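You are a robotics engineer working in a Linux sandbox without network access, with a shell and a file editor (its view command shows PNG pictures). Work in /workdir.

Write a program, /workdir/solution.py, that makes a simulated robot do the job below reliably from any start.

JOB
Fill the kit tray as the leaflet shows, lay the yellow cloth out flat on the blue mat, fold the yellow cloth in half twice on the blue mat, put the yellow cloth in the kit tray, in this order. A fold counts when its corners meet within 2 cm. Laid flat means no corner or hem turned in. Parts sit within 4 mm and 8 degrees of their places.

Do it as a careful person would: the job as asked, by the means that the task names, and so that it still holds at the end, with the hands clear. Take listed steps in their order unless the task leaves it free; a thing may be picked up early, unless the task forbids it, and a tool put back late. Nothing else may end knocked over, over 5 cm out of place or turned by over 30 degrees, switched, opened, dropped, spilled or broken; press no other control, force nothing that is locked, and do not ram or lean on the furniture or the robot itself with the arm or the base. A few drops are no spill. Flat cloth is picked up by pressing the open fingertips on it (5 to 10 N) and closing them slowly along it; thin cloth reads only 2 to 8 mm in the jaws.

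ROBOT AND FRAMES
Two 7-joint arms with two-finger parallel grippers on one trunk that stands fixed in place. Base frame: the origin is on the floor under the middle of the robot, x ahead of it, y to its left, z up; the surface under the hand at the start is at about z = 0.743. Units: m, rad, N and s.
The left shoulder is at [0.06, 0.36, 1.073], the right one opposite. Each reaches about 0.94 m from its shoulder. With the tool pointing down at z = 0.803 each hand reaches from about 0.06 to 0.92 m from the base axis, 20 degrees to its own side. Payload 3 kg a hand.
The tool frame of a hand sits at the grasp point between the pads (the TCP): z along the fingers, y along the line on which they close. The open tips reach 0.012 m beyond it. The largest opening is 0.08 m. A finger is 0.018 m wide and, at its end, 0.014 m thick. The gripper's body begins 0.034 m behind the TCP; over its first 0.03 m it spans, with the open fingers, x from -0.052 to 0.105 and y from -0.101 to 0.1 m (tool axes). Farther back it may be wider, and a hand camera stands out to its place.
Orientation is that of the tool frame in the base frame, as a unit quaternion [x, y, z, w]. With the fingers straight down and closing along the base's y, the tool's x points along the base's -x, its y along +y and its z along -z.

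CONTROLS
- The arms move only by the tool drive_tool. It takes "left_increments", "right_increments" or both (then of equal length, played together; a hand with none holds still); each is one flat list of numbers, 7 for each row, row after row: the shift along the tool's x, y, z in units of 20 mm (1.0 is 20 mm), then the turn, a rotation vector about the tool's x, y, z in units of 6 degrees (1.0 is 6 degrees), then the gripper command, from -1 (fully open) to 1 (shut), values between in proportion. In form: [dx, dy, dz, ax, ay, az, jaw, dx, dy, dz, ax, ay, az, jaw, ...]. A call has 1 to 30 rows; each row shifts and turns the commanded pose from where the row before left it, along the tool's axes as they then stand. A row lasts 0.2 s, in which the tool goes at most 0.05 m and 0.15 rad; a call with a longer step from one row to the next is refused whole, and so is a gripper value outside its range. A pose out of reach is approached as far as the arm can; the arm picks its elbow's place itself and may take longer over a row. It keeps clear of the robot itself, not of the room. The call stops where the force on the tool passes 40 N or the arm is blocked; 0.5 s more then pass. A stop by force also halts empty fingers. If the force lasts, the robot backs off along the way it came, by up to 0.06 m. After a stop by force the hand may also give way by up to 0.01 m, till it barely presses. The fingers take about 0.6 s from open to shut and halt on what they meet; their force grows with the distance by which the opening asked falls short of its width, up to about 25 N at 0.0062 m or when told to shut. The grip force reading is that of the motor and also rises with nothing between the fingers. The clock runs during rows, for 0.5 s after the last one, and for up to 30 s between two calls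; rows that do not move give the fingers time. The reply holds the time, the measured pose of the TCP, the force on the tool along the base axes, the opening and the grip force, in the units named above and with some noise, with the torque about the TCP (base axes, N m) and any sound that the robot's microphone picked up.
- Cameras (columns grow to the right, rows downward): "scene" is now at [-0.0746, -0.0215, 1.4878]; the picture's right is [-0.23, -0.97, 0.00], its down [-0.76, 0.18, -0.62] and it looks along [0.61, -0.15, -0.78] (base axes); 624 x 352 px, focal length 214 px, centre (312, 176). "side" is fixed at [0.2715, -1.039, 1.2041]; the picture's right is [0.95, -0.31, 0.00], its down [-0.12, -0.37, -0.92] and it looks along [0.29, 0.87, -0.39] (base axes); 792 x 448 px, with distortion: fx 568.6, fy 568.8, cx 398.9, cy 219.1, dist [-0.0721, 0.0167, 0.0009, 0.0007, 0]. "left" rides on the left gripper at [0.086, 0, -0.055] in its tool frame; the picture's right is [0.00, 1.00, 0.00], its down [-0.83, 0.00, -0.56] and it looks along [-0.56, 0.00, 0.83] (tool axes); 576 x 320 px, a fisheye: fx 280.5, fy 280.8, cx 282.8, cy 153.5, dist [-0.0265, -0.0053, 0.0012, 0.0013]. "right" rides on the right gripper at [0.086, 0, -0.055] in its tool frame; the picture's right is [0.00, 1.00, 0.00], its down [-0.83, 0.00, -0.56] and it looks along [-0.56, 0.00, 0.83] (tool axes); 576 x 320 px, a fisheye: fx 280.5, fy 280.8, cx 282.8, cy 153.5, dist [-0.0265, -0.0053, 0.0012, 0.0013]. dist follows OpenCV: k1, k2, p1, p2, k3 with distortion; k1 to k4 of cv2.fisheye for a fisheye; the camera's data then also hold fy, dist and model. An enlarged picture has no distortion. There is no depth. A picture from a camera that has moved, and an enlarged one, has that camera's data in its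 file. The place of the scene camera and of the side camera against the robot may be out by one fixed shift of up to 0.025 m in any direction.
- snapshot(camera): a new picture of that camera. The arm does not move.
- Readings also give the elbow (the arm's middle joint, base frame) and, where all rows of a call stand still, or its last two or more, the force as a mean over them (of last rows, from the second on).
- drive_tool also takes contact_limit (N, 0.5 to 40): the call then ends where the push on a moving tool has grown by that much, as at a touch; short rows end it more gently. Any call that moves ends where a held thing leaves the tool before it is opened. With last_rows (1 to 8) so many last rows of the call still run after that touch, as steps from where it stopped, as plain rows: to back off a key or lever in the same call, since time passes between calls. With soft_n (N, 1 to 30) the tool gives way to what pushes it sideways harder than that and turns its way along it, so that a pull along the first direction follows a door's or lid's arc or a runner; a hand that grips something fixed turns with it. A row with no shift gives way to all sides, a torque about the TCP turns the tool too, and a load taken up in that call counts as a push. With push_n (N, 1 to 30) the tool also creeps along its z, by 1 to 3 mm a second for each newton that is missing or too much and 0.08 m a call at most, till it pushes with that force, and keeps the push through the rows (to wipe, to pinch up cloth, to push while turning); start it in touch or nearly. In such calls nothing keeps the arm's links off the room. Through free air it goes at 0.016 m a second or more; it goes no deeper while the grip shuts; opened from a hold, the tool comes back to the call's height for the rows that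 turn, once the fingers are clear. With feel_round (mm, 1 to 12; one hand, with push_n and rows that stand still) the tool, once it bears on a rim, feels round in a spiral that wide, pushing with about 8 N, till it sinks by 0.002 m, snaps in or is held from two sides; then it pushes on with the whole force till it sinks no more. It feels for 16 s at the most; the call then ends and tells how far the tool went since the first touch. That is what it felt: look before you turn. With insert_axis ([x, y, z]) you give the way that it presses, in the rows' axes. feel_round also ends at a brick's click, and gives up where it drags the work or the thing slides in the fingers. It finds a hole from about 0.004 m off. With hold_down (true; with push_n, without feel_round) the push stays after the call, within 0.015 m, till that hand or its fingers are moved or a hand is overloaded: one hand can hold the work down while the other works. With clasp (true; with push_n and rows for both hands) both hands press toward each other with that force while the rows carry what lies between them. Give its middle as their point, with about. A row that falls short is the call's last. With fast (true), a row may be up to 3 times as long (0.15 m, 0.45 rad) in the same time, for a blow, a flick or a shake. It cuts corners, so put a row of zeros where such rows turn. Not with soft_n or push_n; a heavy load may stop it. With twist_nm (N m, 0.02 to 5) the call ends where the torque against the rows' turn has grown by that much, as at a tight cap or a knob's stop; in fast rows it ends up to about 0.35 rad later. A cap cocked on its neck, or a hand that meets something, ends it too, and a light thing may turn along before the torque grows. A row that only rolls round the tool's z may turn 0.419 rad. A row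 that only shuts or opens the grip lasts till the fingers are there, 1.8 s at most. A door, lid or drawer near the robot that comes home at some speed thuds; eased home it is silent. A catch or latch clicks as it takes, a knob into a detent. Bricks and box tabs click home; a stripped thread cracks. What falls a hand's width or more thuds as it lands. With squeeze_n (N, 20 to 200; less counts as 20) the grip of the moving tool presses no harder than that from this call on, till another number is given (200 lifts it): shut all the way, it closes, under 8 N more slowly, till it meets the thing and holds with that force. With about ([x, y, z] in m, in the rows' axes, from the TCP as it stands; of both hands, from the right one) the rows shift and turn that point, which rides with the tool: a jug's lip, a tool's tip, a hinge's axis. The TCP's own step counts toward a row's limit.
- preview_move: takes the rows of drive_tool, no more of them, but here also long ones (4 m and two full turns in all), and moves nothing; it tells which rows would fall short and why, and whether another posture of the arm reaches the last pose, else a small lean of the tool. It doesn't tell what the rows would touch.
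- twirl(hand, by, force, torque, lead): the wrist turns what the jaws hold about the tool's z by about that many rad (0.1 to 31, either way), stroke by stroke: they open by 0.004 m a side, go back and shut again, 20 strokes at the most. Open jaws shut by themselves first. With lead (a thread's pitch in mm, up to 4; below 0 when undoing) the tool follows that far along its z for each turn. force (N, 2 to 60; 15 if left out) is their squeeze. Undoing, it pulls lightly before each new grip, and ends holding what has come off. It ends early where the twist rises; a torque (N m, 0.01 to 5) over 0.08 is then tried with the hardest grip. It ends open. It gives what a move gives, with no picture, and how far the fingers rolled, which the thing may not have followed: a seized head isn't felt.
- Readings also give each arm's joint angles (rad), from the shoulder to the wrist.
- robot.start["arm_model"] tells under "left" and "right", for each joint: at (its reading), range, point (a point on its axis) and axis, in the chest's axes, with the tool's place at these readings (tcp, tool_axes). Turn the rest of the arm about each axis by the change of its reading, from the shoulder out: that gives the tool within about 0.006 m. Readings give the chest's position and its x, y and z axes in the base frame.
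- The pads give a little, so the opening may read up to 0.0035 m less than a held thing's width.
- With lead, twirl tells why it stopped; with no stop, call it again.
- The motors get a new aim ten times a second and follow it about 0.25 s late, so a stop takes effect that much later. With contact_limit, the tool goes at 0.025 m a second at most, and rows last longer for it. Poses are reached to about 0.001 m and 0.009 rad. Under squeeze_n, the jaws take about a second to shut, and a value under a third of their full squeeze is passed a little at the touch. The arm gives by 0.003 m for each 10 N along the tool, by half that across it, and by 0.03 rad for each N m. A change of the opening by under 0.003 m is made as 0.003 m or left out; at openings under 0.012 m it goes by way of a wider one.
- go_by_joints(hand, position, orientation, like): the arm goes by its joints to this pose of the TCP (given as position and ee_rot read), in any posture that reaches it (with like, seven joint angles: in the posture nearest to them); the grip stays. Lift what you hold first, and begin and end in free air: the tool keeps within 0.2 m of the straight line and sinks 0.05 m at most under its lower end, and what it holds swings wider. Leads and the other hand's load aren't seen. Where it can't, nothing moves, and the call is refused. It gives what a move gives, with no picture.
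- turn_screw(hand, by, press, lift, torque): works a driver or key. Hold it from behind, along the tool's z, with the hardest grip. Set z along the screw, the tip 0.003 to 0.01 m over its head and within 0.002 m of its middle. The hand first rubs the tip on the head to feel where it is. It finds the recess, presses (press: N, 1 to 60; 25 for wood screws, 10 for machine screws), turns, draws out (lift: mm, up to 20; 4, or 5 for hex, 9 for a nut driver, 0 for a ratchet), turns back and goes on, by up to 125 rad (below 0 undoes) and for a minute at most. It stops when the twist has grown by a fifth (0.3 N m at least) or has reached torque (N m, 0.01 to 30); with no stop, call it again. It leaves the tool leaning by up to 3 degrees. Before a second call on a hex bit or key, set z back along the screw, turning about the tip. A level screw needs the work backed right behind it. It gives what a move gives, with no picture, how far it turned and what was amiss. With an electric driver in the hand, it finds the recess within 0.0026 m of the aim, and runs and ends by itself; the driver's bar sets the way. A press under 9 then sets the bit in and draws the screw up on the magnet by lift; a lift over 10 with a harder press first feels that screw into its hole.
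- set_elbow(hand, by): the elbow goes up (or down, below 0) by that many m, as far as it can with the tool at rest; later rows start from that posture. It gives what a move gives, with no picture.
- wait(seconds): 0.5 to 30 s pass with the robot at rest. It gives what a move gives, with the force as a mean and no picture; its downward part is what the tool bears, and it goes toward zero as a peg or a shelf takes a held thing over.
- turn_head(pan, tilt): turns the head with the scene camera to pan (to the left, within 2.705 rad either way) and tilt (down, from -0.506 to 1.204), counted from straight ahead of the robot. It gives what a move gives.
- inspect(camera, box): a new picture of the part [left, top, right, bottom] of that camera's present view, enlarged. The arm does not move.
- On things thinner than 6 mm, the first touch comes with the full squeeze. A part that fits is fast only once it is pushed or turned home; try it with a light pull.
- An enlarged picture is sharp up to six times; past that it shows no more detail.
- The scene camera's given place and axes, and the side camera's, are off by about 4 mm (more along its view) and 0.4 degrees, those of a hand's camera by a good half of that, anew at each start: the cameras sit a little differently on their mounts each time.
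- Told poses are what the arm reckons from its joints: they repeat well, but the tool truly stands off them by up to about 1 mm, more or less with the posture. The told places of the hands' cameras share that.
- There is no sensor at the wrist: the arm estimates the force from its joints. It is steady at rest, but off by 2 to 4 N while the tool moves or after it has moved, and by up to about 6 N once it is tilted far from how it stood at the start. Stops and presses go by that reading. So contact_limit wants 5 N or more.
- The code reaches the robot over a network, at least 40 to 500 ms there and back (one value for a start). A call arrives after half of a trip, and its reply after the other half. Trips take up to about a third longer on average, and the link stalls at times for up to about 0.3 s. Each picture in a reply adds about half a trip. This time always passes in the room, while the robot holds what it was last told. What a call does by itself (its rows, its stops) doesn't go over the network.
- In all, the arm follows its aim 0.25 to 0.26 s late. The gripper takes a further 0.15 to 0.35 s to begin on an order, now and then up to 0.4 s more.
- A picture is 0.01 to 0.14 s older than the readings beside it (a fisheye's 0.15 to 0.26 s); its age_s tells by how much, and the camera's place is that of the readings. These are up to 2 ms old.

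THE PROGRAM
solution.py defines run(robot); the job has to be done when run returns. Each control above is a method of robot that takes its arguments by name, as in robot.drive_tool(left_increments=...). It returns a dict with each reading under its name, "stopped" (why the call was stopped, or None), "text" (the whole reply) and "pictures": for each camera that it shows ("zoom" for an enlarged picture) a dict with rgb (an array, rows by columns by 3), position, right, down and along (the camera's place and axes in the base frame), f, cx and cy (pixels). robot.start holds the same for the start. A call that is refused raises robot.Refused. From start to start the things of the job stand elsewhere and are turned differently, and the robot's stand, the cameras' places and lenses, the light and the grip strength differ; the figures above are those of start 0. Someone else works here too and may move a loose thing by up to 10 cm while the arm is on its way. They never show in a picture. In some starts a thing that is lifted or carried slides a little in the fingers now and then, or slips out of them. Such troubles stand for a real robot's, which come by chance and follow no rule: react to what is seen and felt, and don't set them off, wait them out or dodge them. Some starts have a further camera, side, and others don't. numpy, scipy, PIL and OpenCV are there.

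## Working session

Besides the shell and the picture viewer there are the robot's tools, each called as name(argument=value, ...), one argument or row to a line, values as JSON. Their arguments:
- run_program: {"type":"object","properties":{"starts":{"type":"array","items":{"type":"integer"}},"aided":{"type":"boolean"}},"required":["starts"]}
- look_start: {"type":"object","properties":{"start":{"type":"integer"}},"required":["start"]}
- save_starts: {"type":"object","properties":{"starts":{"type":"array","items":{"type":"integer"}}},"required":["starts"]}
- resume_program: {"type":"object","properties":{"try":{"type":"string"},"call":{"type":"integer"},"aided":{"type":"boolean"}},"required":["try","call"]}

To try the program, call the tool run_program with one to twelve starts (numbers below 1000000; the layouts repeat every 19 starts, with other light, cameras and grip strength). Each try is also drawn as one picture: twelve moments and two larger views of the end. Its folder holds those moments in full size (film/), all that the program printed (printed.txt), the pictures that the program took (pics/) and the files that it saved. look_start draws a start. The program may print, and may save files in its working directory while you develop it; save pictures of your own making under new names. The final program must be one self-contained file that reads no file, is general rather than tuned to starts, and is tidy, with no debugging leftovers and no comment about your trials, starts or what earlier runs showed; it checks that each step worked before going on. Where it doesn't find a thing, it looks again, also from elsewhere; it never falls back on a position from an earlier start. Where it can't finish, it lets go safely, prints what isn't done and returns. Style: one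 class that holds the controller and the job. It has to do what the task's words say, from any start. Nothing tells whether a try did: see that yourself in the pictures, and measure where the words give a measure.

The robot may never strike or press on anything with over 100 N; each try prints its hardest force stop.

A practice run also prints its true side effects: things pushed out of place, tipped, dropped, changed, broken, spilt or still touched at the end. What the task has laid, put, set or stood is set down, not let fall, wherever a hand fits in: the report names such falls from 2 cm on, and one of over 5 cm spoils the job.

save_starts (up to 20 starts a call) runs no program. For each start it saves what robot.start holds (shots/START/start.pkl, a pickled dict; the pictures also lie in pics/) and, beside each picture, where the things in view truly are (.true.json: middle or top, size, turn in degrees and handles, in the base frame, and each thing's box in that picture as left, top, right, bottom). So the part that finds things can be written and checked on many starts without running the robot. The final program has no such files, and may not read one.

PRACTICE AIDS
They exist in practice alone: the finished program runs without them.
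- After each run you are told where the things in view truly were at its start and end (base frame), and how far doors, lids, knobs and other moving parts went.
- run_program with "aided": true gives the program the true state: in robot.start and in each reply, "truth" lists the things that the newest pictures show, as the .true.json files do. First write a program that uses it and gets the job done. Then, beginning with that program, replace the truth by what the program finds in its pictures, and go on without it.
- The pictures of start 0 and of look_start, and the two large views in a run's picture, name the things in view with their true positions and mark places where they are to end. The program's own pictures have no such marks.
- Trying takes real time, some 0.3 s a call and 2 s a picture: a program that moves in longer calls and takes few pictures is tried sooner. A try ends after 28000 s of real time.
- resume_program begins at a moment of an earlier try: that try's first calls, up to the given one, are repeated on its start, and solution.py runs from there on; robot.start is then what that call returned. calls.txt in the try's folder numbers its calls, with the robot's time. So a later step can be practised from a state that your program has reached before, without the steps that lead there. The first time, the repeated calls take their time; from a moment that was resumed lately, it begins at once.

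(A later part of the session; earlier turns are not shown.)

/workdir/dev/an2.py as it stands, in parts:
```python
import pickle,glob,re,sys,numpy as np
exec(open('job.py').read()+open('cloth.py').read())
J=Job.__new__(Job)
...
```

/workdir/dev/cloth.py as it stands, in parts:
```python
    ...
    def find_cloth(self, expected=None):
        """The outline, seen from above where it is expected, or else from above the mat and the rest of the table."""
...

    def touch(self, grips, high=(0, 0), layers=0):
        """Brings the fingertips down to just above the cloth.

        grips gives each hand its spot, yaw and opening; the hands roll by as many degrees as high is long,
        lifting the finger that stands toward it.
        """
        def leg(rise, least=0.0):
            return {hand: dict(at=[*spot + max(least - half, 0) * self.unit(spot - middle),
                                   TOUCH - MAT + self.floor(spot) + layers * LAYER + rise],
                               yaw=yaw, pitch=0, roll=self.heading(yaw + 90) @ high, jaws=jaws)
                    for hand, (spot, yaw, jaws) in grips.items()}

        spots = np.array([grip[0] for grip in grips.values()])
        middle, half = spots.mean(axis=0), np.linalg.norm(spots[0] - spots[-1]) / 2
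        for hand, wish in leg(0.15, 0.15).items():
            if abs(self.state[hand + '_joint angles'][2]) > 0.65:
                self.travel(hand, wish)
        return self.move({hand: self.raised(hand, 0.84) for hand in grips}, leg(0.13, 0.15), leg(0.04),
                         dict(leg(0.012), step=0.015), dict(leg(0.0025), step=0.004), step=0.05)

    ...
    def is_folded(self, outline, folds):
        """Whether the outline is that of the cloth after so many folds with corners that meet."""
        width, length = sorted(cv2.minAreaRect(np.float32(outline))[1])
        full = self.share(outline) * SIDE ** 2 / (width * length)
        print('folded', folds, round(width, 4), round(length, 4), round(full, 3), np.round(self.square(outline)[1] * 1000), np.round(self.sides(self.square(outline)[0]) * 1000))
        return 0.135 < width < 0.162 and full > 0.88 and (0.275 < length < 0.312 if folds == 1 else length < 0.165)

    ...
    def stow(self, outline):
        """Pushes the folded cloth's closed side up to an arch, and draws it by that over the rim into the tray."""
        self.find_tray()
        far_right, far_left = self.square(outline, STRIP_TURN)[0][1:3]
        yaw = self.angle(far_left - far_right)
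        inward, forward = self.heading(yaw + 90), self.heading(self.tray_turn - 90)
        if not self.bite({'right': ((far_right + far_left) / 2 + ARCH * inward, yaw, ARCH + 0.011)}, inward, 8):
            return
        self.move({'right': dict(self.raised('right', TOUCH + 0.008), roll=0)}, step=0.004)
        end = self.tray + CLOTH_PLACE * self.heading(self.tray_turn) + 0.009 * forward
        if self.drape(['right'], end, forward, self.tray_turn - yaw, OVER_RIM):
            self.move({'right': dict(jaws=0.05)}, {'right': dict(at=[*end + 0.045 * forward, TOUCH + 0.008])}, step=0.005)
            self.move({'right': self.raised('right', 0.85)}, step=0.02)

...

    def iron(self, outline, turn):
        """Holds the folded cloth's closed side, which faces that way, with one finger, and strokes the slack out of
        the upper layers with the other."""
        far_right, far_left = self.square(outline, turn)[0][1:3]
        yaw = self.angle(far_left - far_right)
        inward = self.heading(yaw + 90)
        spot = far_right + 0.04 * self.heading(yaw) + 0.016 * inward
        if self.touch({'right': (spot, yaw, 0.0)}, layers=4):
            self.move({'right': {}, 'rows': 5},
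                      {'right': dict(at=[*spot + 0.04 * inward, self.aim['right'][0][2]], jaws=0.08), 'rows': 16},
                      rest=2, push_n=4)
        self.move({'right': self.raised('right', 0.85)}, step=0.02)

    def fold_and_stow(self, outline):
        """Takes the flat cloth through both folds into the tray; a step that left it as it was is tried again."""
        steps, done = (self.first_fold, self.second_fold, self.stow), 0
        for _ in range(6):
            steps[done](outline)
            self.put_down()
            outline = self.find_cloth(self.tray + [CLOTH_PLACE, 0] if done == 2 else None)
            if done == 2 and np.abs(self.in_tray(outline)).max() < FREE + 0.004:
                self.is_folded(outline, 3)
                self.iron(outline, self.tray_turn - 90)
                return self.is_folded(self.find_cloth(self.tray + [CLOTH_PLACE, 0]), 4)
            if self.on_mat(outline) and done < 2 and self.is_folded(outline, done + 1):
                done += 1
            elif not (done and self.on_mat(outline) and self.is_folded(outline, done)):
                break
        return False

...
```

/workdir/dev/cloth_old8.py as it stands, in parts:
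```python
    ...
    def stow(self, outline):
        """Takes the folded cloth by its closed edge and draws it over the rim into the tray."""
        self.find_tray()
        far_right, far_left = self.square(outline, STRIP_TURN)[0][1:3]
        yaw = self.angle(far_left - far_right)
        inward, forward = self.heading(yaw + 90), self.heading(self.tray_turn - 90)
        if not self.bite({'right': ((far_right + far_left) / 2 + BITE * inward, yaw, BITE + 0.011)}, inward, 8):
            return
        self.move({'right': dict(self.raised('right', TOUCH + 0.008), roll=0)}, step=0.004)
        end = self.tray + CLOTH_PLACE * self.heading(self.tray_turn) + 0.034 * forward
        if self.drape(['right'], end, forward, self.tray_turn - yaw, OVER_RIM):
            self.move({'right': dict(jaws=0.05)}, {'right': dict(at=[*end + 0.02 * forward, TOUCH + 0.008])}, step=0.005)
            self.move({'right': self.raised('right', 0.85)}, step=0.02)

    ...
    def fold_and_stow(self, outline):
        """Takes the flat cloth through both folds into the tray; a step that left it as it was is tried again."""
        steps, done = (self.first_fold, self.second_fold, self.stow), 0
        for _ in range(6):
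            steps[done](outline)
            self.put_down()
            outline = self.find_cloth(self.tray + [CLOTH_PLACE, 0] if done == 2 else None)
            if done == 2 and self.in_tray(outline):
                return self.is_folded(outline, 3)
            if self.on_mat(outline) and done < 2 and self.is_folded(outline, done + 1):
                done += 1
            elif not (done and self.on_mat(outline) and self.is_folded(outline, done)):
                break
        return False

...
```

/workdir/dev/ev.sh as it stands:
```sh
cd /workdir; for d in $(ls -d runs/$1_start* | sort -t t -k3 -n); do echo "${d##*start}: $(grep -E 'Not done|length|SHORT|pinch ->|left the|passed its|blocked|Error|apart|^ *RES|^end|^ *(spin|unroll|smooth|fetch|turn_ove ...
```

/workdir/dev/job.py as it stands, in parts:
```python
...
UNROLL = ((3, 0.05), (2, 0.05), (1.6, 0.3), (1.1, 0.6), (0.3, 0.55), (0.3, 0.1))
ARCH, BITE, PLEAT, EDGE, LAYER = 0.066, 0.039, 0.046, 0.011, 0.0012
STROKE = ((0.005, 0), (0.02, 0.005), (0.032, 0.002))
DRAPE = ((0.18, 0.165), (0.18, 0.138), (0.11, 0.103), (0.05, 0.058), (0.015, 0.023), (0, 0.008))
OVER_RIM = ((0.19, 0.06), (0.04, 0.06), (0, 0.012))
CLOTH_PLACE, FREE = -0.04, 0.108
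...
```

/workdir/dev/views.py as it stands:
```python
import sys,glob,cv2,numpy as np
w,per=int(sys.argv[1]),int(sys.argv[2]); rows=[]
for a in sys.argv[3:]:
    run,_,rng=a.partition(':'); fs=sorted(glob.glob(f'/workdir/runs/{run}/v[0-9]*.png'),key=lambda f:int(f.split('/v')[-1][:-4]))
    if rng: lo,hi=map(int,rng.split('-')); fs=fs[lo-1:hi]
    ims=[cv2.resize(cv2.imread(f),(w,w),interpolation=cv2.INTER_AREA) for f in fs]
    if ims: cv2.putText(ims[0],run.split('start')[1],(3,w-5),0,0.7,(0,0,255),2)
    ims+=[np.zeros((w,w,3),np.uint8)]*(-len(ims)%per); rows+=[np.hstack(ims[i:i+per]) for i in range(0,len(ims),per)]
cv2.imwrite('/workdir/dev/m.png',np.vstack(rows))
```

View /workdir/dev/m.png

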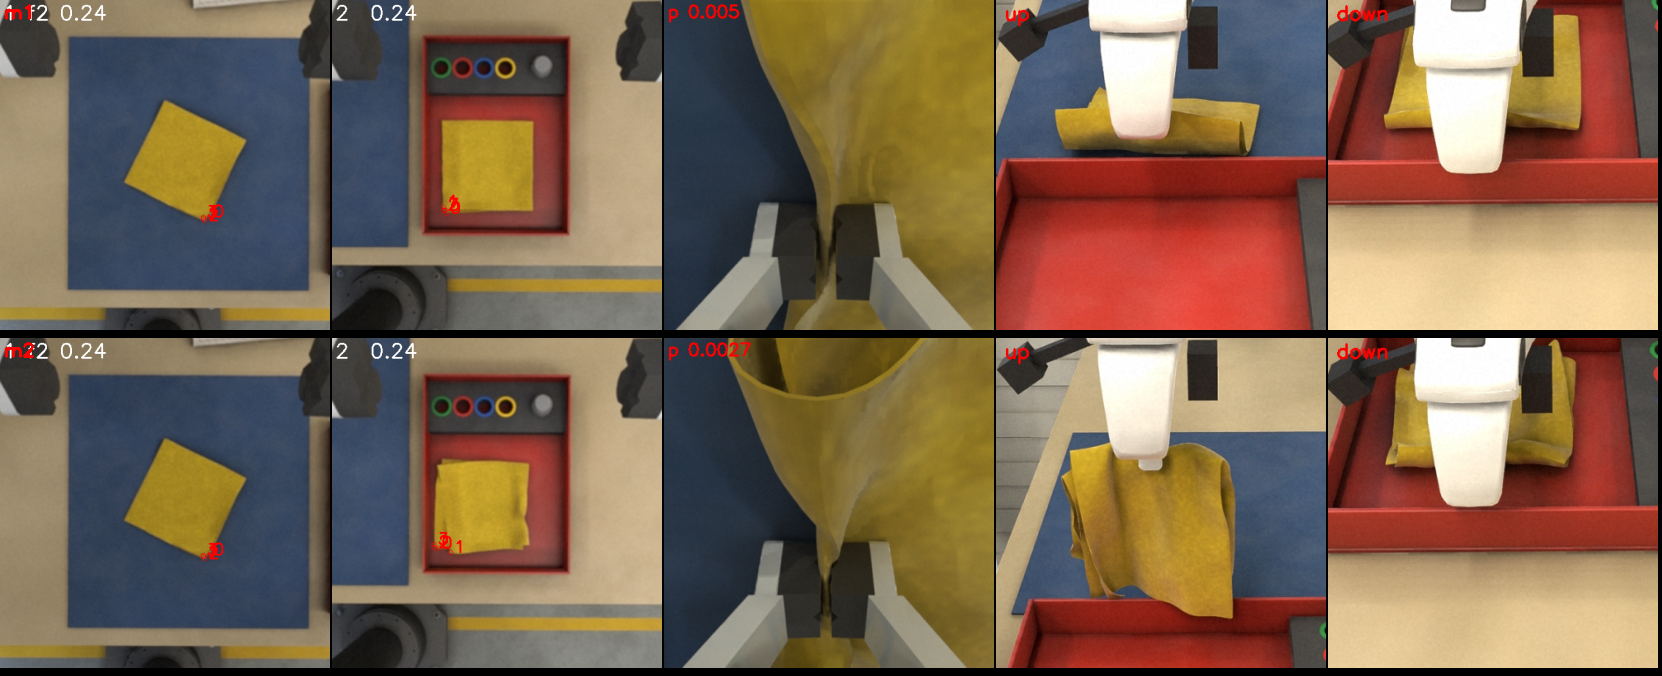

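```bash
cd /workdir/dev; python3 - <<'E'
s=open('cloth.py').read()
a=s.index('    def iron'); b=s.index('    def fold_and_stow')
s=s[:a]+s[b:]
s=s.replace('''                self.is_folded(outline, 3)
                self.iron(outline, self.tray_turn - 90)
                return self.is_folded(self.find_cloth(self.tray + [CLOTH_PLACE, 0]), 4)
''','''                return self.is_folded(outline, 3)
''')
s=s.replace("Pushes the folded cloth's closed side up to an arch, and draws it by that over the rim into the tray.","Takes the folded cloth by its closed edge and draws it over the rim into the tray.")
s=s.replace("ARCH * inward, yaw, ARCH + 0.011)}, inward, 8)","NIP * inward, yaw, NIP + 0.011)}, inward, 6)").replace("+ 0.009 * forward","+ 0.047 * forward").replace("end + 0.045 * forward","end + 0.007 * forward")
s=s.replace("high=(0, 0), layers=0","high=(0, 0)").replace(" + layers * LAYER + rise],\n                               yaw"," + rise],\n                               yaw")
open('cloth.py','w').write(s)
j=open('job.py').read()
j=j.replace("ARCH, BITE, PLEAT, EDGE, LAYER = 0.066,","NIP, BITE, PLEAT, EDGE, LAYER = 0.026,").replace("OVER_RIM = ((0.19, 0.06), (0.04, 0.06), (0, 0.012))","OVER_RIM = ((0.19, 0.048), (0.05, 0.048), (0, 0.008))")
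open('job.py','w').write(j)
E
grep -n "layers" cloth.py; sh ev.sh 104
```

```text
158:        The hand follows the closing jaws so that the holding finger stays put, and all layers rise together.
174:    def land(self, hands, forward, layers, jaws=0.05):
179:            return {hand: dict(at=[*spot + ahead * forward, TOUCH + layers * LAYER + rise], **opening)
477:        """Does the same across the strip. A pinch takes both layers only at the closed side, so the left hand
50:  start t 75 c 25 unfold p L0.284 p L0.277 p L0.256 SHORT pF[0.0449] FORCE pF[0.0615] pF[0.0566] unfold p L0.222 p L0.301 p L0.307 p A231-245T p A170-196T turn_over1 spin1 unfold p L0.286 p L0.304 p L0.278 p L0.224 p L0.240 p L0.261 unfold p L0.300 p L0.250 p L0.286 pF[0.0] p L0.237 p L0.177 p L0.281 p A226-245T SHORT pF[0.0451] SHORT pF[0.0621] p SHORT  Not done time 
51:  start t 73 c 24 unfold p L0.265 pF[0.0] p L0.333 LOST p A271-309T p A198-215T turn_over3 p A230-241T smooth-1  flat 0.98 289 411 t 293 c 117 p  f1 T [17, 35] c 134 NameError: name 'cpic' is not defined 
52: LOST FORCE  start t 71 c 25 unfold p L0.241 p L0.224 p L0.313 p A265-315F p SHORT SHORT unfold p L0.292 p L0.256 p L0.283 p L0.223 p L0.268 FORCE pF[0.0461] FORCE pF[0.0623] FORCE pF[0.076] unfold p L0.253 p L0.311 p A259-309F p A210-236F unroll0 unroll2 turn_over2 spin2 p A239-25F unroll0  flat 0.98 281 401 t 695 c 290 p  f1 T [15, 20] c 307 NameError: name 'cpic' is not defined 
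53:  start t 78 c 24 unfold p L0.341 p A276-311T p A173-196T turn_over3 p A209-218T turn_over2 spin2 p A213-228F turn_over3 p A216-224T unroll1 turn_over3 p A239-247F unfold p L0.291 p L0.315 p A246-292T p A187-209T LOST turn_over0 spin0 turn_over3 spin3 turn_over3 spin3 p A225-240F unfold p L0.331 p A266-315F p A187-200T  Not done time 
54:  start t 78 c 24 unfold p L0.288 p L0.300 p L0.243 p L0.215 pF[0.0] LOST pF[0.0] p L0.206 LOST p L0.260 unfold p L0.279 p L0.362 LOST p A282-314T p A221-24F turn_over3 p A231-240T unroll2 turn_over3 p A242-25F unroll3 smooth-1  flat 0.97 291 408 t 583 c 243 p  f1 T [12, 20] c 260 NameError: name 'cpic' is not defined 
55:  start t 75 c 24 unfold p L0.262 p L0.358 p A280-318T p A166-188T turn_over3 p A232-247F unroll0 smooth-1 smooth1  flat 0.98 286 398 t 327 c 132 p  f1 T [9, 31] c 149 NameError: name 'cpic' is not defined 
56: LOST  start t 74 c 25 unfold p L0.252 p L0.291 p L0.316 p A265-312F p A155-173T turn_over0 spin0 p A235-245T unroll0 smooth-1  flat 0.98 282 402 t 375 c 148 p  f1 T [2, 5] c 165 NameError: name 'cpic' is not defined 
57:  start t 74 c 25 unfold p L0.322 p A271-307T p A188-195T turn_over0 spin0 p A244-250F unroll3 smooth-1 smooth1 turn_over3 p A226-232T smooth-1 smooth1 unroll2  flat 0.99 284 403 t 406 c 170 p  f1 F [20, 22] c 187 NameError: name 'cpic' is not defined 
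58:  start t 75 c 25 unfold p L0.311 p A234-282F p SHORT unfold p L0.333 p A266-306T p A181-194T unfold p L0.340 p A268-317F p A157-174T turn_over3 p A200-214F turn_over3 p A229-240F unroll1 unroll3 turn_over3 p A240-25F unroll0 smooth-1 smooth1  flat 0.97 287 405 t 638 c 252 p  f1 F [21, 43] c 269 NameError: name 'cpic' is not defined 
59: SHORT  start t 75 c 24 unfold p L0.274 pF[0.0] LOST p L0.213 p L0.232 p L0.299 p A226-231T p SHORT unfold p L0.304 p L0.330 p A265-297T p A198-218T turn_over0 spin0 turn_over0 spin0 p A219-227T smooth-1 smooth1  flat 0.98 284 410 t 557 c 234 p  f1 T [5, 7] c 251 NameError: name 'cpic' is not defined 
60:  start t 88 c 25 unfold p L0.293 p L0.348 p A272-308T p A206-215T unfold p L0.338 p A262-294T p A177-217F turn_over3 p A236-249F turn_over2 spin2 turn_over0 spin0 p A184-199F unfold p L0.291 p L0.250 p L0.259 p L0.194 p L0.196 p L0.274 p A211-261F p A144-184F  Not done time 
64: BLOCK LOST  start t 78 c 24 unfold p L0.230 pF[0.0008] p L0.316 p A255-301T p A185-214T turn_over3 p A221-236F unroll3 smooth-1  flat 0.98 288 412 t 331 c 127 p  f1 T [4, 6] c 144 NameError: name 'cpic' is not defined 
```

```bash
cd /workdir; for s in 50 52 58 59; do echo == $s; grep -E "STATE" runs/104_start$s/log.txt | cut -c1-80; grep -nE -B4 -A1 "SHORT|passed its" runs/104_start$s/log.txt | grep -v peak | cut -c1-260; done
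```

```text
== 50
 STATE {'mat': [0.6588000059127808, -0.06949999928474426], 'shift': [-0.00090467
19-   ~ 64 {'push_n': 9}  l[0.6271, 0.143, 0.7548] F[1.1, 1.0, 8.9] w0.0143
20-   pinch -> True [0.0026]
21-   VIEW 5  c=72 area 0.259 (0.28, [102, 129, 188, 125, 247, 113], 0.787) j3 0.058 0.562
22-   length 0.2564937458880145
23:   SHORT {left:{at:(0.5397,0.1742,0.756),yaw:-28.91,pitch:0,roll:0,jaws:0.046},step:0.004} [0.5438, 0.169, 0.7724] [0.4493, -0.4503, 1.0799]
24-   pinch -> False [0.0449]
25:   ~ 77 {} stopped in row 8 (left hand): the force on the tool passed its limit at 42  l[0.5486, 0.1923, 0.7717] F[2.0, 0.8, 2.1] w0.0615
26-   pinch -> False [0.0615]
--
133-   pinch -> True [0.0019]
134-   ~ 359 {'contact_limit': 5} stopped in row 6 (left hand): the force on the tool changed by as much as w l[0.574, 0.1133, 1.0161] F[1.6, -0.5, 0.3] w0.002 r[0.5738, -0.1326, 1.0152] F[-1.7, 0.7, -0.9] w0.002
135-   apart 0.2263634687841658 0.2459017283387817 True
136-   VIEW 31 un c=367 area 0.602 (0.66, [206, 169, 176, 261, 255, 307], 0.78) j3 0.25 0.346
137:   SHORT {right:{at:(0.7091,0.06859,0.759),yaw:162.8,pitch:0,roll:0,jaws:0.046},step:0.004} [0.5374, 0.1079, 0.7656] [0.7082, 0.0693, 0.8529]
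138-   pinch -> False [0.0451]
139:   SHORT {right:{at:(0.7044,0.05331,0.759),yaw:162.8,pitch:0,roll:0,jaws:0.062},step:0.004} [0.5374, 0.1079, 0.7656] [0.7053, 0.0537, 0.7809]
140-   pinch -> False [0.0621]
141-   ~ 376 {'push_n': 9}  r[0.7011, 0.0402, 0.7564] F[-3.0, 0.4, 8.7] w0.0122
142-   pinch -> True [0.002]
143:   SHORT {left:{at:(0.6986,0.03937,1.046),yaw:-90,roll:0},right:{at:(0.6986,-0.1384,1.046),yaw:90,roll:0}} [0.5378, 0.1078, 0.8873] [0.7008, 0.0395, 0.9004]
144-  unfold -> False
== 52
 STATE {'mat': [0.46262049674987793, -0.11693407595157623], 'shift': [0.00165455
3- ~ 19 {} stopped in row 5 (left hand): the held thing left the tool; the commanded p l[0.4338, 0.3289, 0.8509] F[-1.3, -2.1, 0.6] w0.0
4: ~ 24 {} stopped in row 13 (left hand): the force on the tool passed its limit at 40 l[0.4129, 0.2027, 0.7736] F[-2.4, -1.0, 2.5] w0.0799
5- STATE {'mat': [0.46262049674987793, -0.11693407595157623], 'shift': [0.0016545508260836928, -0.002002194481554531, 0.0011160086237421236], 'gain': [1.056338028169014, 1.0393330063756743, 1.018408736349454]}
--
27-   apart 0.26581854713319003 0.31581854713319 False
28-   VIEW 6  c=86 area 0.471 (0.53, [203, 270, 213, 181, 249, 349], 0.77) j3 0.483 -0.37
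29-   ~ 89 {'push_n': 9}  r[0.5575, -0.0015, 0.7565] F[-0.1, -0.8, 10.3] w0.0137
30-   pinch -> True [0.0018]
31:   SHORT {left:{at:(0.5612,-0.01119,1.046),yaw:-90,roll:0},right:{at:(0.5612,-0.1827,1.046),yaw:90,roll:0}} [0.419, 0.1003, 0.8669] [0.5563, -0.0024, 0.8999]
32-  unfold -> False
33- ~ 93 {'contact_limit': 12}  l[0.4191, 0.1004, 0.7746] F[-1.1, -1.8, 0.3] w0.0022 r[0.5556, -0.0022, 0.7759] F[2.2, 1.1, 1.4] w0.0018
34: SHORT {left:{at:(0.419,0.1003,0.85)},right:{at:(0.5563,-0.0024,0.85)}} [0.419, 0.1008, 0.8371] [0.5558, -0.0029, 0.8505]
35- VIEW 7 un c=102 area 0.431 (0.46, [199, 178, 203, 188, 234, 304], 0.783) j3 0.002 0.279
--
55-   ~ 157 {'push_n': 9}  l[0.4721, 0.1917, 0.7537] F[-3.7, -0.4, 14.8] w0.0137
56-   pinch -> True [0.0022]
57-   VIEW 12 un c=165 area 0.337 (0.37, [155, 202, 153, 239, 37, 240], 0.793) j3 0.066 0.75
58-   length 0.2681578174973613
59:   ~ 169 {} stopped in row 16 (left hand): the force on the tool passed its limit at 40 l[0.406, 0.1514, 0.7728] F[-1.7, 0.2, 0.9] w0.0461
60-   pinch -> False [0.0461]
61:   ~ 170 {} stopped in row 8 (left hand): the force on the tool passed its limit at 40  l[0.4123, 0.1672, 0.7728] F[-1.3, -0.6, 4.8] w0.0623
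62-   pinch -> False [0.0623]
63:   ~ 171 {} stopped in row 8 (left hand): the force on the tool passed its limit at 40  l[0.4184, 0.1804, 0.7731] F[-1.0, -0.1, 1.9] w0.076
64-   pinch -> False [0.076]
== 58
 STATE {'mat': [0.661300003528595, -0.06980000436306], 'shift': [-0.000217576728
17-   apart 0.23410290472354242 0.2826534783915493 False
18-   VIEW 4  c=58 area 0.405 (0.46, [262, 205, 198, 145, 319, 120], 0.773) j3 0.251 0.33
19-   ~ 61 {'push_n': 9}  r[0.6718, 0.0667, 0.7565] F[0.1, -1.2, 9.9] w0.0141
20-   pinch -> True [0.0021]
21:   SHORT {left:{at:(0.7007,0.02374,1.046),yaw:-90,roll:0},right:{at:(0.7007,-0.1233,1.046),yaw:90,roll:0}} [0.5385, 0.1302, 0.8879] [0.6711, 0.066, 0.9002]
22-  unfold -> False
== 59
 STATE {'mat': [0.5119999647140503, -0.021500036120414734], 'shift': [0.00142322
3: SHORT {left:{jaws:0}} [0.318, 0.3562, 0.8618] [0.4498, -0.45, 1.0803]
4- STATE {'mat': [0.5119999647140503, -0.021500036120414734], 'shift': [0.0014232221823709467, 0.002244402737685946, 0.0009599754833682689], 'gain': [0.9179465726408893, 0.9518812506579639, 0.9692650334075725]}
--
35-   apart 0.22680716478982754 0.2318024374332591 True
36-   VIEW 7  c=105 area 0.594 (0.68, [265, 53, 258, 239, 282, 266], 0.77) j3 0.201 0.716
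37-   ~ 110 {'push_n': 9}  r[0.6019, 0.1017, 0.7568] F[0.1, 0.3, 8.2] w0.0138
38-   pinch -> True [0.0019]
39:   SHORT {left:{at:(0.5958,0.09214,1.046),yaw:-90,roll:0},right:{at:(0.5958,-0.09514,1.046),yaw:90,roll:0}} [0.4199, 0.1484, 0.8445] [0.6013, 0.0996, 0.8711]
40-  unfold -> False
```

```bash
cd /workdir; grep -E "VIEW|hems|spin|turn_over|unfold arr|STATE" runs/104_start53/log.txt | cut -c1-130 | sed -n 1,75p; cd dev; python3 views.py 200 10 104_start53 104_start60
```

```text
 STATE {'mat': [0.661799967288971, -0.022400036454200745], 'shift': [0.0007023174981980763, 0.002139120803939964, 0.00047371913406
 VIEW 1  c=29 area 0.188 (0.22, [85, 160, 147, 118, 228, 58], 0.797) j3 0.021 0.209
 VIEW 2  c=33 area 0.217 (0.22, [85, 160, 147, 118, 228, 58], 0.797) j3 0.073 -0.01
 hems {}
 unfold arr(332, 2) t=93 c=33
   VIEW 3  c=43 area 0.366 (0.4, [248, 233, 163, 129, 349, 120], 0.776) j3 0.108 0.572
   VIEW 4  c=57 area 0.377 (0.44, [242, 237, 177, 149, 347, 94], 0.768) j3 0.223 0.389
 VIEW 5 un c=75 area 0.701 (0.74, [253, 255, 161, 241, 345, 296], 0.775) j3 -0.007 0.218
 hems {0: 0.216, 1: 0.201, 2: 0.269, 3: 0.271}
 turn_over arr(505, 2) 3 t=202 c=75
  turn_over -> True
 VIEW 6 tu3 c=91 area 0.792 (0.82, [275, 238, 217, 238, 331, 353], 0.761) j3 -0.017 0.171
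 hems {0: 0.27, 1: 0.243, 2: 0.277}
 turn_over arr(529, 2) 2 t=245 c=91
   spin arr(529, 2) 2 t=245 c=91
   VIEW 7 tu3 c=98 area 0.692 (0.73, [228, 223, 229, 238, 326, 323], 0.772) j3 -0.017 0.218
  turn_over -> True
 VIEW 8 tu2 c=116 area 0.790 (0.83, [247, 231, 252, 248, 345, 347], 0.763) j3 -0.007 0.169
 hems {0: 0.236, 1: 0.257, 2: 0.261, 3: 0.27}
 turn_over arr(534, 2) 3 t=307 c=116
  turn_over -> True
 VIEW 9 tu3 c=132 area 0.916 (0.95, [272, 289, 290, 283, 404, 397], 0.759) j3 -0.023 0.166
 VIEW 10 un1 c=140 area 0.918 (0.95, [278, 289, 292, 283, 404, 403], 0.759) j3 -0.023 0.213
 hems {0: 0.276, 1: 0.258, 2: 0.277, 3: 0.293}
 turn_over arr(571, 2) 3 t=374 c=140
  turn_over -> True
 VIEW 11 tu3 c=156 area 0.827 (0.88, [278, 274, 259, 247, 384, 365], 0.763) j3 0.007 0.152
 hems {0: 0.258, 1: 0.267, 2: 0.257, 3: 0.289}
 unfold arr(547, 2) t=420 c=156
   VIEW 12 tu3 c=167 area 0.343 (0.38, [238, 212, 111, 78, 141, 315], 0.783) j3 0.122 0.574
   VIEW 13 tu3 c=180 area 0.379 (0.43, [237, 212, 249, 237, 29, 319], 0.782) j3 0.077 0.567
   VIEW 14 tu3 c=194 area 0.520 (0.58, [247, 125, 257, 272, 154, 356], 0.769) j3 0.199 0.426
 VIEW 15 un c=212 area 0.619 (0.66, [239, 263, 145, 278, 311, 332], 0.774) j3 0.016 0.234
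 hems {0: 0.267, 1: 0.231, 3: 0.262}
 turn_over arr(505, 2) 0 t=560 c=212
   spin arr(505, 2) 0 t=560 c=212
   VIEW 16 un c=219 area 0.728 (0.78, [238, 282, 210, 270, 367, 334], 0.773) j3 0.016 0.136
  turn_over -> False
 VIEW 17 tu0 c=222 area 0.728 (0.78, [238, 282, 210, 270, 367, 334], 0.773) j3 0.016 0.136
 hems {0: 0.261, 1: 0.216, 2: 0.237, 3: 0.285}
 turn_over arr(520, 2) 3 t=576 c=222
   spin arr(520, 2) 3 t=576 c=222
   VIEW 18 tu0 c=229 area 0.695 (0.75, [237, 270, 207, 273, 360, 333], 0.772) j3 0.016 0.26
  turn_over -> False
 VIEW 19 tu3 c=232 area 0.697 (0.75, [237, 270, 207, 273, 360, 333], 0.772) j3 0.016 0.26
 hems {0: 0.261, 1: 0.223, 2: 0.231, 3: 0.28}
 turn_over arr(517, 2) 3 t=590 c=232
   spin arr(517, 2) 3 t=590 c=232
   VIEW 20 tu3 c=239 area 0.664 (0.72, [227, 270, 206, 269, 361, 320], 0.772) j3 0.016 0.307
  turn_over -> True
 VIEW 21 tu3 c=255 area 0.841 (0.89, [286, 280, 241, 287, 388, 385], 0.757) j3 0.0 0.194
 hems {0: 0.278, 1: 0.266, 2: 0.24, 3: 0.29}
 unfold arr(553, 2) t=643 c=255
   VIEW 22 tu3 c=266 area 0.376 (0.43, [198, 100, 227, 240, 338, 140], 0.773) j3 0.143 0.574
   VIEW 23 tu3 c=280 area 0.427 (0.48, [229, 170, 214, 206, 344, 65], 0.772) j3 0.244 0.414
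 VIEW 24 un c=298 area 0.690 (0.73, [202, 253, 263, 193, 335, 303], 0.767) j3 0.014 0.223
```

View /workdir/dev/m.png

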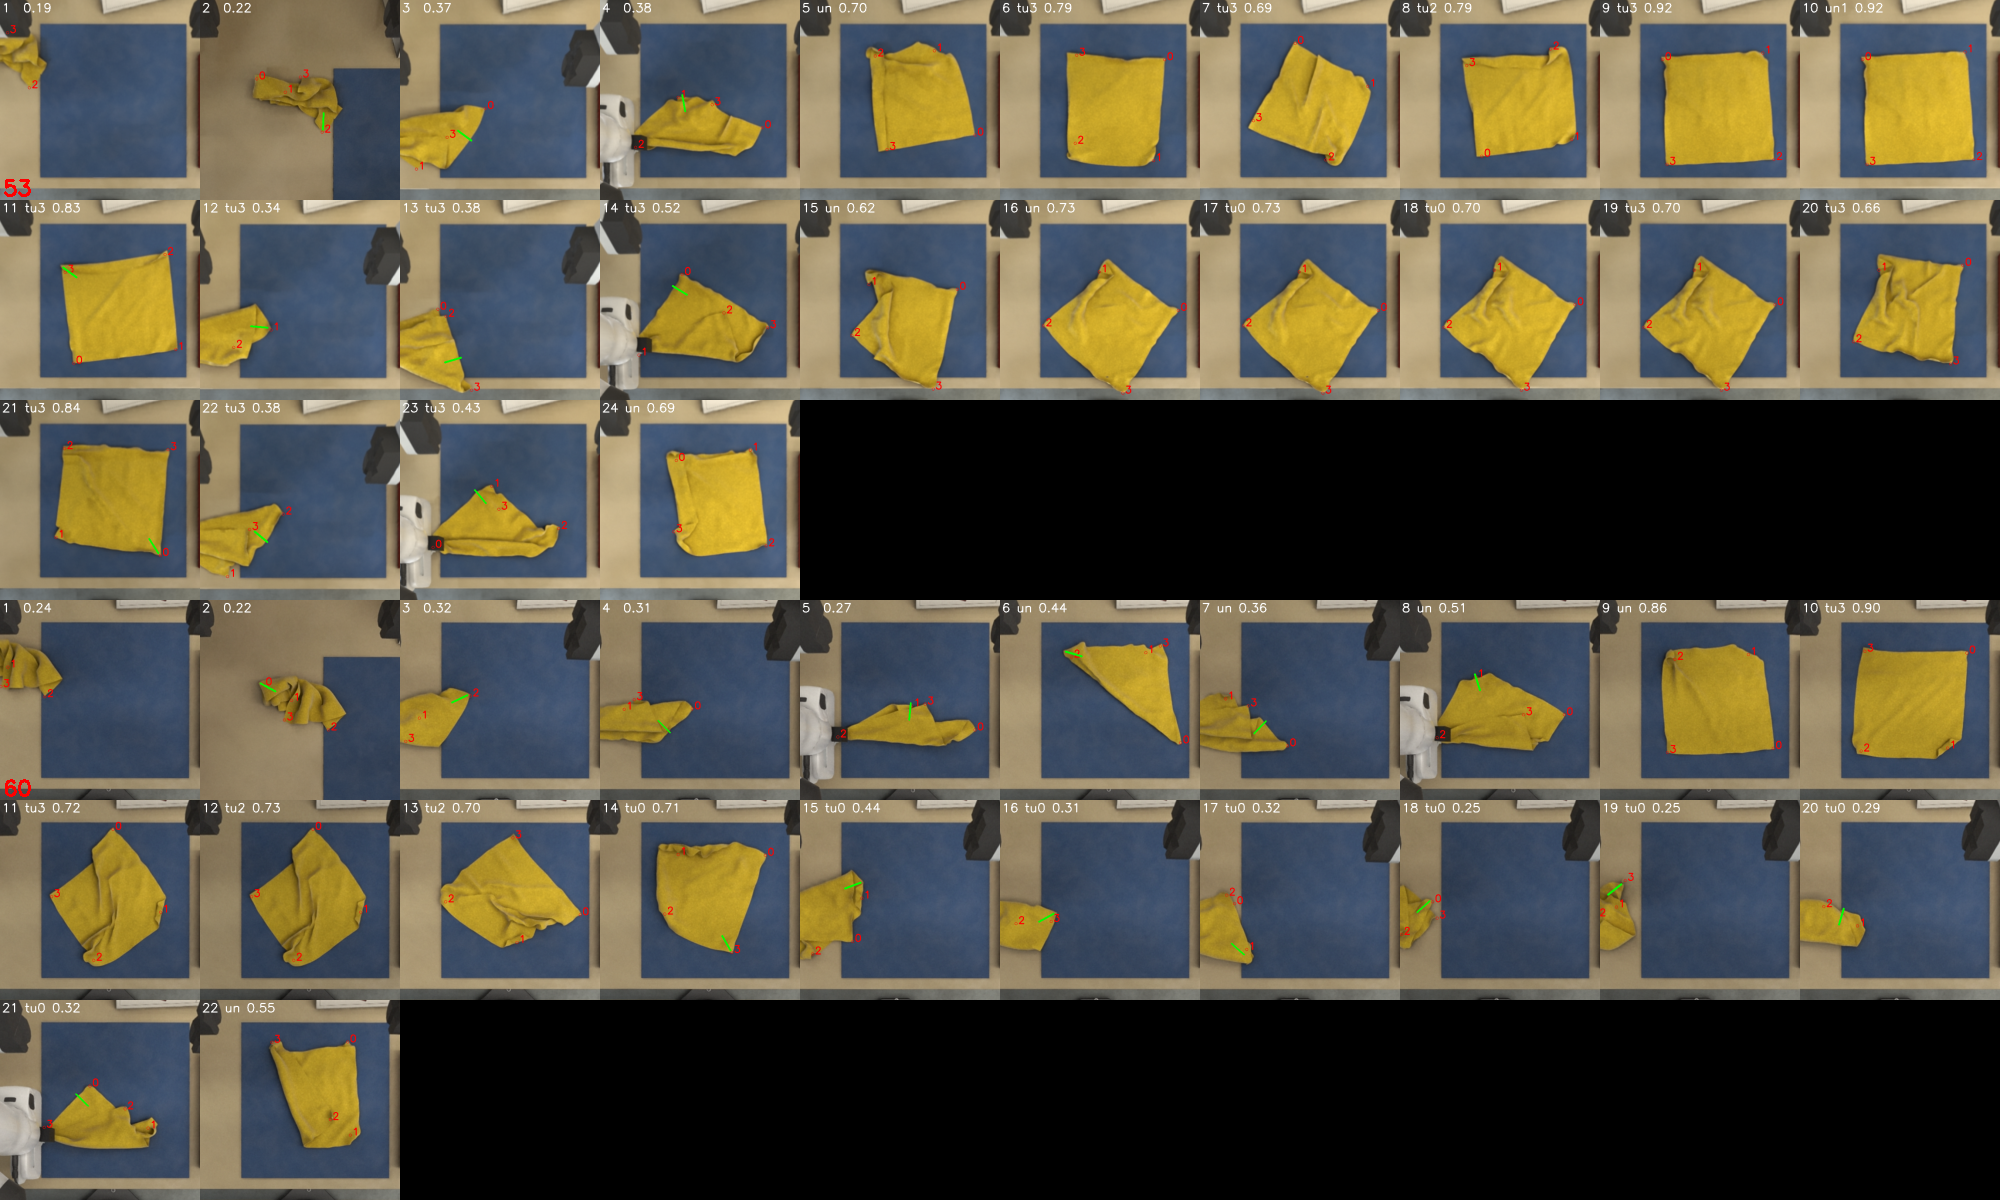

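```bash
cd /workdir; for s in 53 60 52 57 58 54; do echo == $s; grep -E -A2 "VIEW.*area 0\.(8|9)" runs/104_start$s/log.txt | grep -vE "^--" | cut -c1-110 | sed -E 's/ j3.*//' | tr '\n' ' ' | sed 's/ *VIEW/\nVIEW/g'; echo; done
```

```text
== 53

VIEW 9 tu3 c=132 area 0.916 (0.95, [272, 289, 290, 283, 404, 397], 0.759)  missing [ 6. 15.  1.  4.] sides [282. 264. 285. 285.] [401. 388.]  unroll arr(569, 2) 1 t=353 c=132
VIEW 10 un1 c=140 area 0.918 (0.95, [278, 289, 292, 283, 404, 403], 0.759)  missing [ 6. 10.  1.  5.] sides [284. 271. 285. 286.] [402. 395.]  hems {0: 0.276, 1: 0.258, 2: 0.277, 3: 0.293}
VIEW 11 tu3 c=156 area 0.827 (0.88, [278, 274, 259, 247, 384, 365], 0.763)  missing [3. 1. 1. 9.] sides [260. 285. 261. 277.] [380. 386.]  hems {0: 0.258, 1: 0.267, 2: 0.257, 3: 0.289}
VIEW 21 tu3 c=255 area 0.841 (0.89, [286, 280, 241, 287, 388, 385], 0.757)  missing [ -6. -10.   4.  10.] sides [279. 279. 243. 285.] [388. 380.]  hems {0: 0.278, 1: 0.266, 2: 0.24, 3: 0.29} 
== 60

VIEW 9 un c=134 area 0.864 (0.89, [263, 253, 199, 286, 359, 344], 0.773)  missing [ 2.  1. 14.  7.] sides [237. 254. 268. 283.] [383. 352.]  hems {0: 0.235, 2: 0.259, 3: 0.29}
VIEW 10 tu3 c=150 area 0.899 (0.93, [262, 270, 234, 276, 390, 345], 0.759)  missing [ 3.  3.  2. 17.] sides [237. 276. 282. 278.] [357. 400.]  hems {0: 0.235, 1: 0.262, 2: 0.272} 
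== 52

VIEW 18 un c=241 area 0.874 (0.92, [246, 272, 237, 279, 395, 331], 0.765)  missing [21.  1. 22.  2.] sides [264. 280. 282. 257.] [365. 399.]  unroll arr(555, 2) 0 t=589 c=241
VIEW 19 un0 c=249 area 0.882 (0.92, [249, 273, 235, 279, 396, 332], 0.764)  missing [26. -0. 20.  4.] sides [262. 282. 282. 258.] [366. 399.]  unroll arr(557, 2) 2 t=605 c=249
VIEW 20 un2 c=259 area 0.890 (0.93, [249, 283, 235, 287, 396, 344], 0.759)  missing [26.  1. 11.  3.] sides [262. 287. 287. 258.] [375. 398.]  hems {0: 0.249, 1: 0.268, 2: 0.275, 3: 0.268}
VIEW 21 un2 c=266 area 0.801 (0.84, [242, 283, 195, 285, 378, 322], 0.776)    ~ 268 {'push_n': 7}  l[0.4247, 0.0249, 0.7563] F[-4.2, -0.1, 7.0] w0.013 r[0.3708, -0.2086, 0.7564] F[1.6,     pinch -> True [0.0022, 0.0022]
VIEW 22 tu2 c=282 area 0.942 (0.97, [259, 295, 255, 292, 414, 361], 0.764)  missing [21.  3.  7. -1.] sides [260. 291. 294. 284.] [381. 416.]  unroll arr(577, 2) 0 t=679 c=282
VIEW 23 un0 c=290 area 0.954 (0.98, [284, 295, 281, 292, 414, 401], 0.757)  missing [ 3.  1.  7. -1.] sides [286. 292. 294. 285.] [402. 416.]  RES flat 0.98 281 401 t 695 c 290 
== 57

VIEW 7 tu0 c=98 area 0.941 (0.98, [293, 248, 285, 280, 388, 393], 0.764)  missing [ 7.  4.  4. 13.] sides [289. 292. 280. 270.] [403. 395.]  unroll arr(573, 2) 3 t=242 c=98
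VIEW 8 un3 c=108 area 0.940 (0.98, [293, 249, 285, 280, 388, 394], 0.764)  missing [ 6.  5.  4. 12.] sides [289. 290. 280. 271.] [403. 396.]  smooth arr(573, 2) -1 t=264 c=108
VIEW 9 sm-1 c=117 area 0.934 (0.97, [293, 263, 287, 284, 392, 404], 0.756)  missing [7. 3. 4. 5.] sides [285. 291. 286. 276.] [402. 402.]  smooth arr(575, 2) 1 t=283 c=117
VIEW 10 sm1 c=126 area 0.942 (0.99, [294, 262, 290, 287, 396, 405], 0.758)  missing [7. 5. 3. 4.] sides [288. 293. 288. 274.] [405. 403.]  hems {0: 0.275, 1: 0.269, 2: 0.279, 3: 0.287}
VIEW 11 tu3 c=142 area 0.918 (0.95, [295, 266, 292, 290, 416, 391], 0.758)  missing [1. 1. 3. 2.] sides [290. 270. 285. 292.] [393. 410.]  smooth arr(576, 2) -1 t=345 c=142
VIEW 12 sm-1 c=151 area 0.950 (0.99, [295, 278, 295, 290, 417, 402], 0.758)  missing [ 1. -0.  2.  4.] sides [294. 283. 284. 295.] [404. 413.]  smooth arr(584, 2) 1 t=363 c=151
VIEW 13 sm1 c=160 area 0.949 (0.99, [292, 281, 294, 281, 417, 395], 0.755)  missing [ 1.  4. 11.  3.] sides [290. 285. 279. 292.] [400. 411.]  unroll arr(580, 2) 2 t=382 c=160
VIEW 14 un2 c=170 area 0.951 (0.99, [292, 289, 294, 284, 417, 403], 0.757)  missing [1. 4. 4. 3.] sides [291. 287. 285. 291.] [406. 410.]  RES flat 0.99 284 403 t 406 c 170 
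== 58

VIEW 12 tu3 c=176 area 0.889 (0.92, [276, 291, 258, 275, 409, 366], 0.766)  missing [5. 1. 7. 3.] sides [285. 267. 273. 275.] [373. 404.]  hems {0: 0.276, 1: 0.252, 2: 0.265, 3: 0.287}
VIEW 13 tu3 c=192 area 0.908 (0.95, [279, 280, 275, 270, 415, 364], 0.767)  missing [ 1. 17. -4. 16.] sides [283. 273. 276. 282.] [415. 372.]  unroll arr(568, 2) 1 t=505 c=192
VIEW 14 un1 c=200 area 0.916 (0.96, [276, 287, 273, 277, 414, 372], 0.768)  missing [ 1. 14. -5. 15.] sides [289. 278. 277. 279.] [415. 378.]  unroll arr(573, 2) 3 t=521 c=200
VIEW 15 un3 c=210 area 0.920 (0.97, [287, 287, 286, 277, 414, 390], 0.758)  missing [ 1. 14. -5.  3.] sides [287. 278. 289. 286.] [414. 391.]  hems {0: 0.275, 1: 0.264, 2: 0.277, 3: 0.293}
VIEW 16 tu3 c=226 area 0.936 (0.96, [294, 290, 288, 284, 418, 400], 0.758)  missing [13.  4.  4.  0.] sides [285. 283. 289. 284.] [395. 412.]  unroll arr(579, 2) 0 t=586 c=226
VIEW 17 un0 c=234 area 0.934 (0.96, [294, 293, 288, 284, 418, 402], 0.758)  missing [11.  3.  4. -0.] sides [287. 283. 290. 283.] [396. 412.]  smooth arr(579, 2) -1 t=603 c=234
VIEW 18 sm-1 c=243 area 0.934 (0.97, [294, 294, 287, 292, 419, 407], 0.758)  missing [4. 5. 6. 2.] sides [290. 283. 289. 288.] [401. 413.]  smooth arr(583, 2) 1 t=620 c=243
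VIEW 19 sm1 c=252 area 0.950 (0.97, [293, 293, 293, 287, 419, 405], 0.754)  missing [ 5.  3.  6. -0.] sides [290. 290. 288. 285.] [400. 415.]  RES flat 0.97 287 405 t 638 c 252 
== 54

VIEW 14 un c=183 area 0.834 (0.85, [281, 193, 257, 282, 349, 363], 0.763)  missing [  5. -11. -15.  16.] sides [288. 273. 239. 278.] [387. 373.]  hems {0: 0.274, 1: 0.255, 2: 0.234, 3: 0.288}
VIEW 15 tu3 c=199 area 0.957 (0.97, [290, 285, 286, 270, 411, 389], 0.754)  missing [-7.  2. 22.  3.] sides [290. 274. 281. 290.] [390. 413.]  unroll arr(578, 2) 2 t=480 c=199
VIEW 16 un2 c=209 area 0.958 (0.98, [289, 285, 284, 272, 412, 387], 0.754)  missing [-7.  1. 24.  3.] sides [289. 277. 279. 289.] [388. 413.]  hems {0: 0.279, 1: 0.261, 2: 0.27, 3: 0.291}
VIEW 17 tu3 c=224 area 0.960 (0.97, [291, 289, 291, 284, 418, 398], 0.757)  missing [ 1. -0.  8. 16.] sides [294. 291. 284. 286.] [415. 401.]  unroll arr(583, 2) 3 t=545 c=224
VIEW 18 un3 c=234 area 0.960 (0.97, [291, 289, 291, 286, 418, 400], 0.756)  missing [ 1.  1. 10. 12.] sides [294. 292. 285. 287.] [415. 403.]  smooth arr(584, 2) -1 t=567 c=234
VIEW 19 sm-1 c=243 area 0.966 (0.97, [291, 293, 292, 293, 419, 408], 0.757)  missing [ 3. -0.  9.  7.] sides [292. 293. 289. 291.] [414. 410.]  RES flat 0.97 291 408 t 583 c 243 
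```

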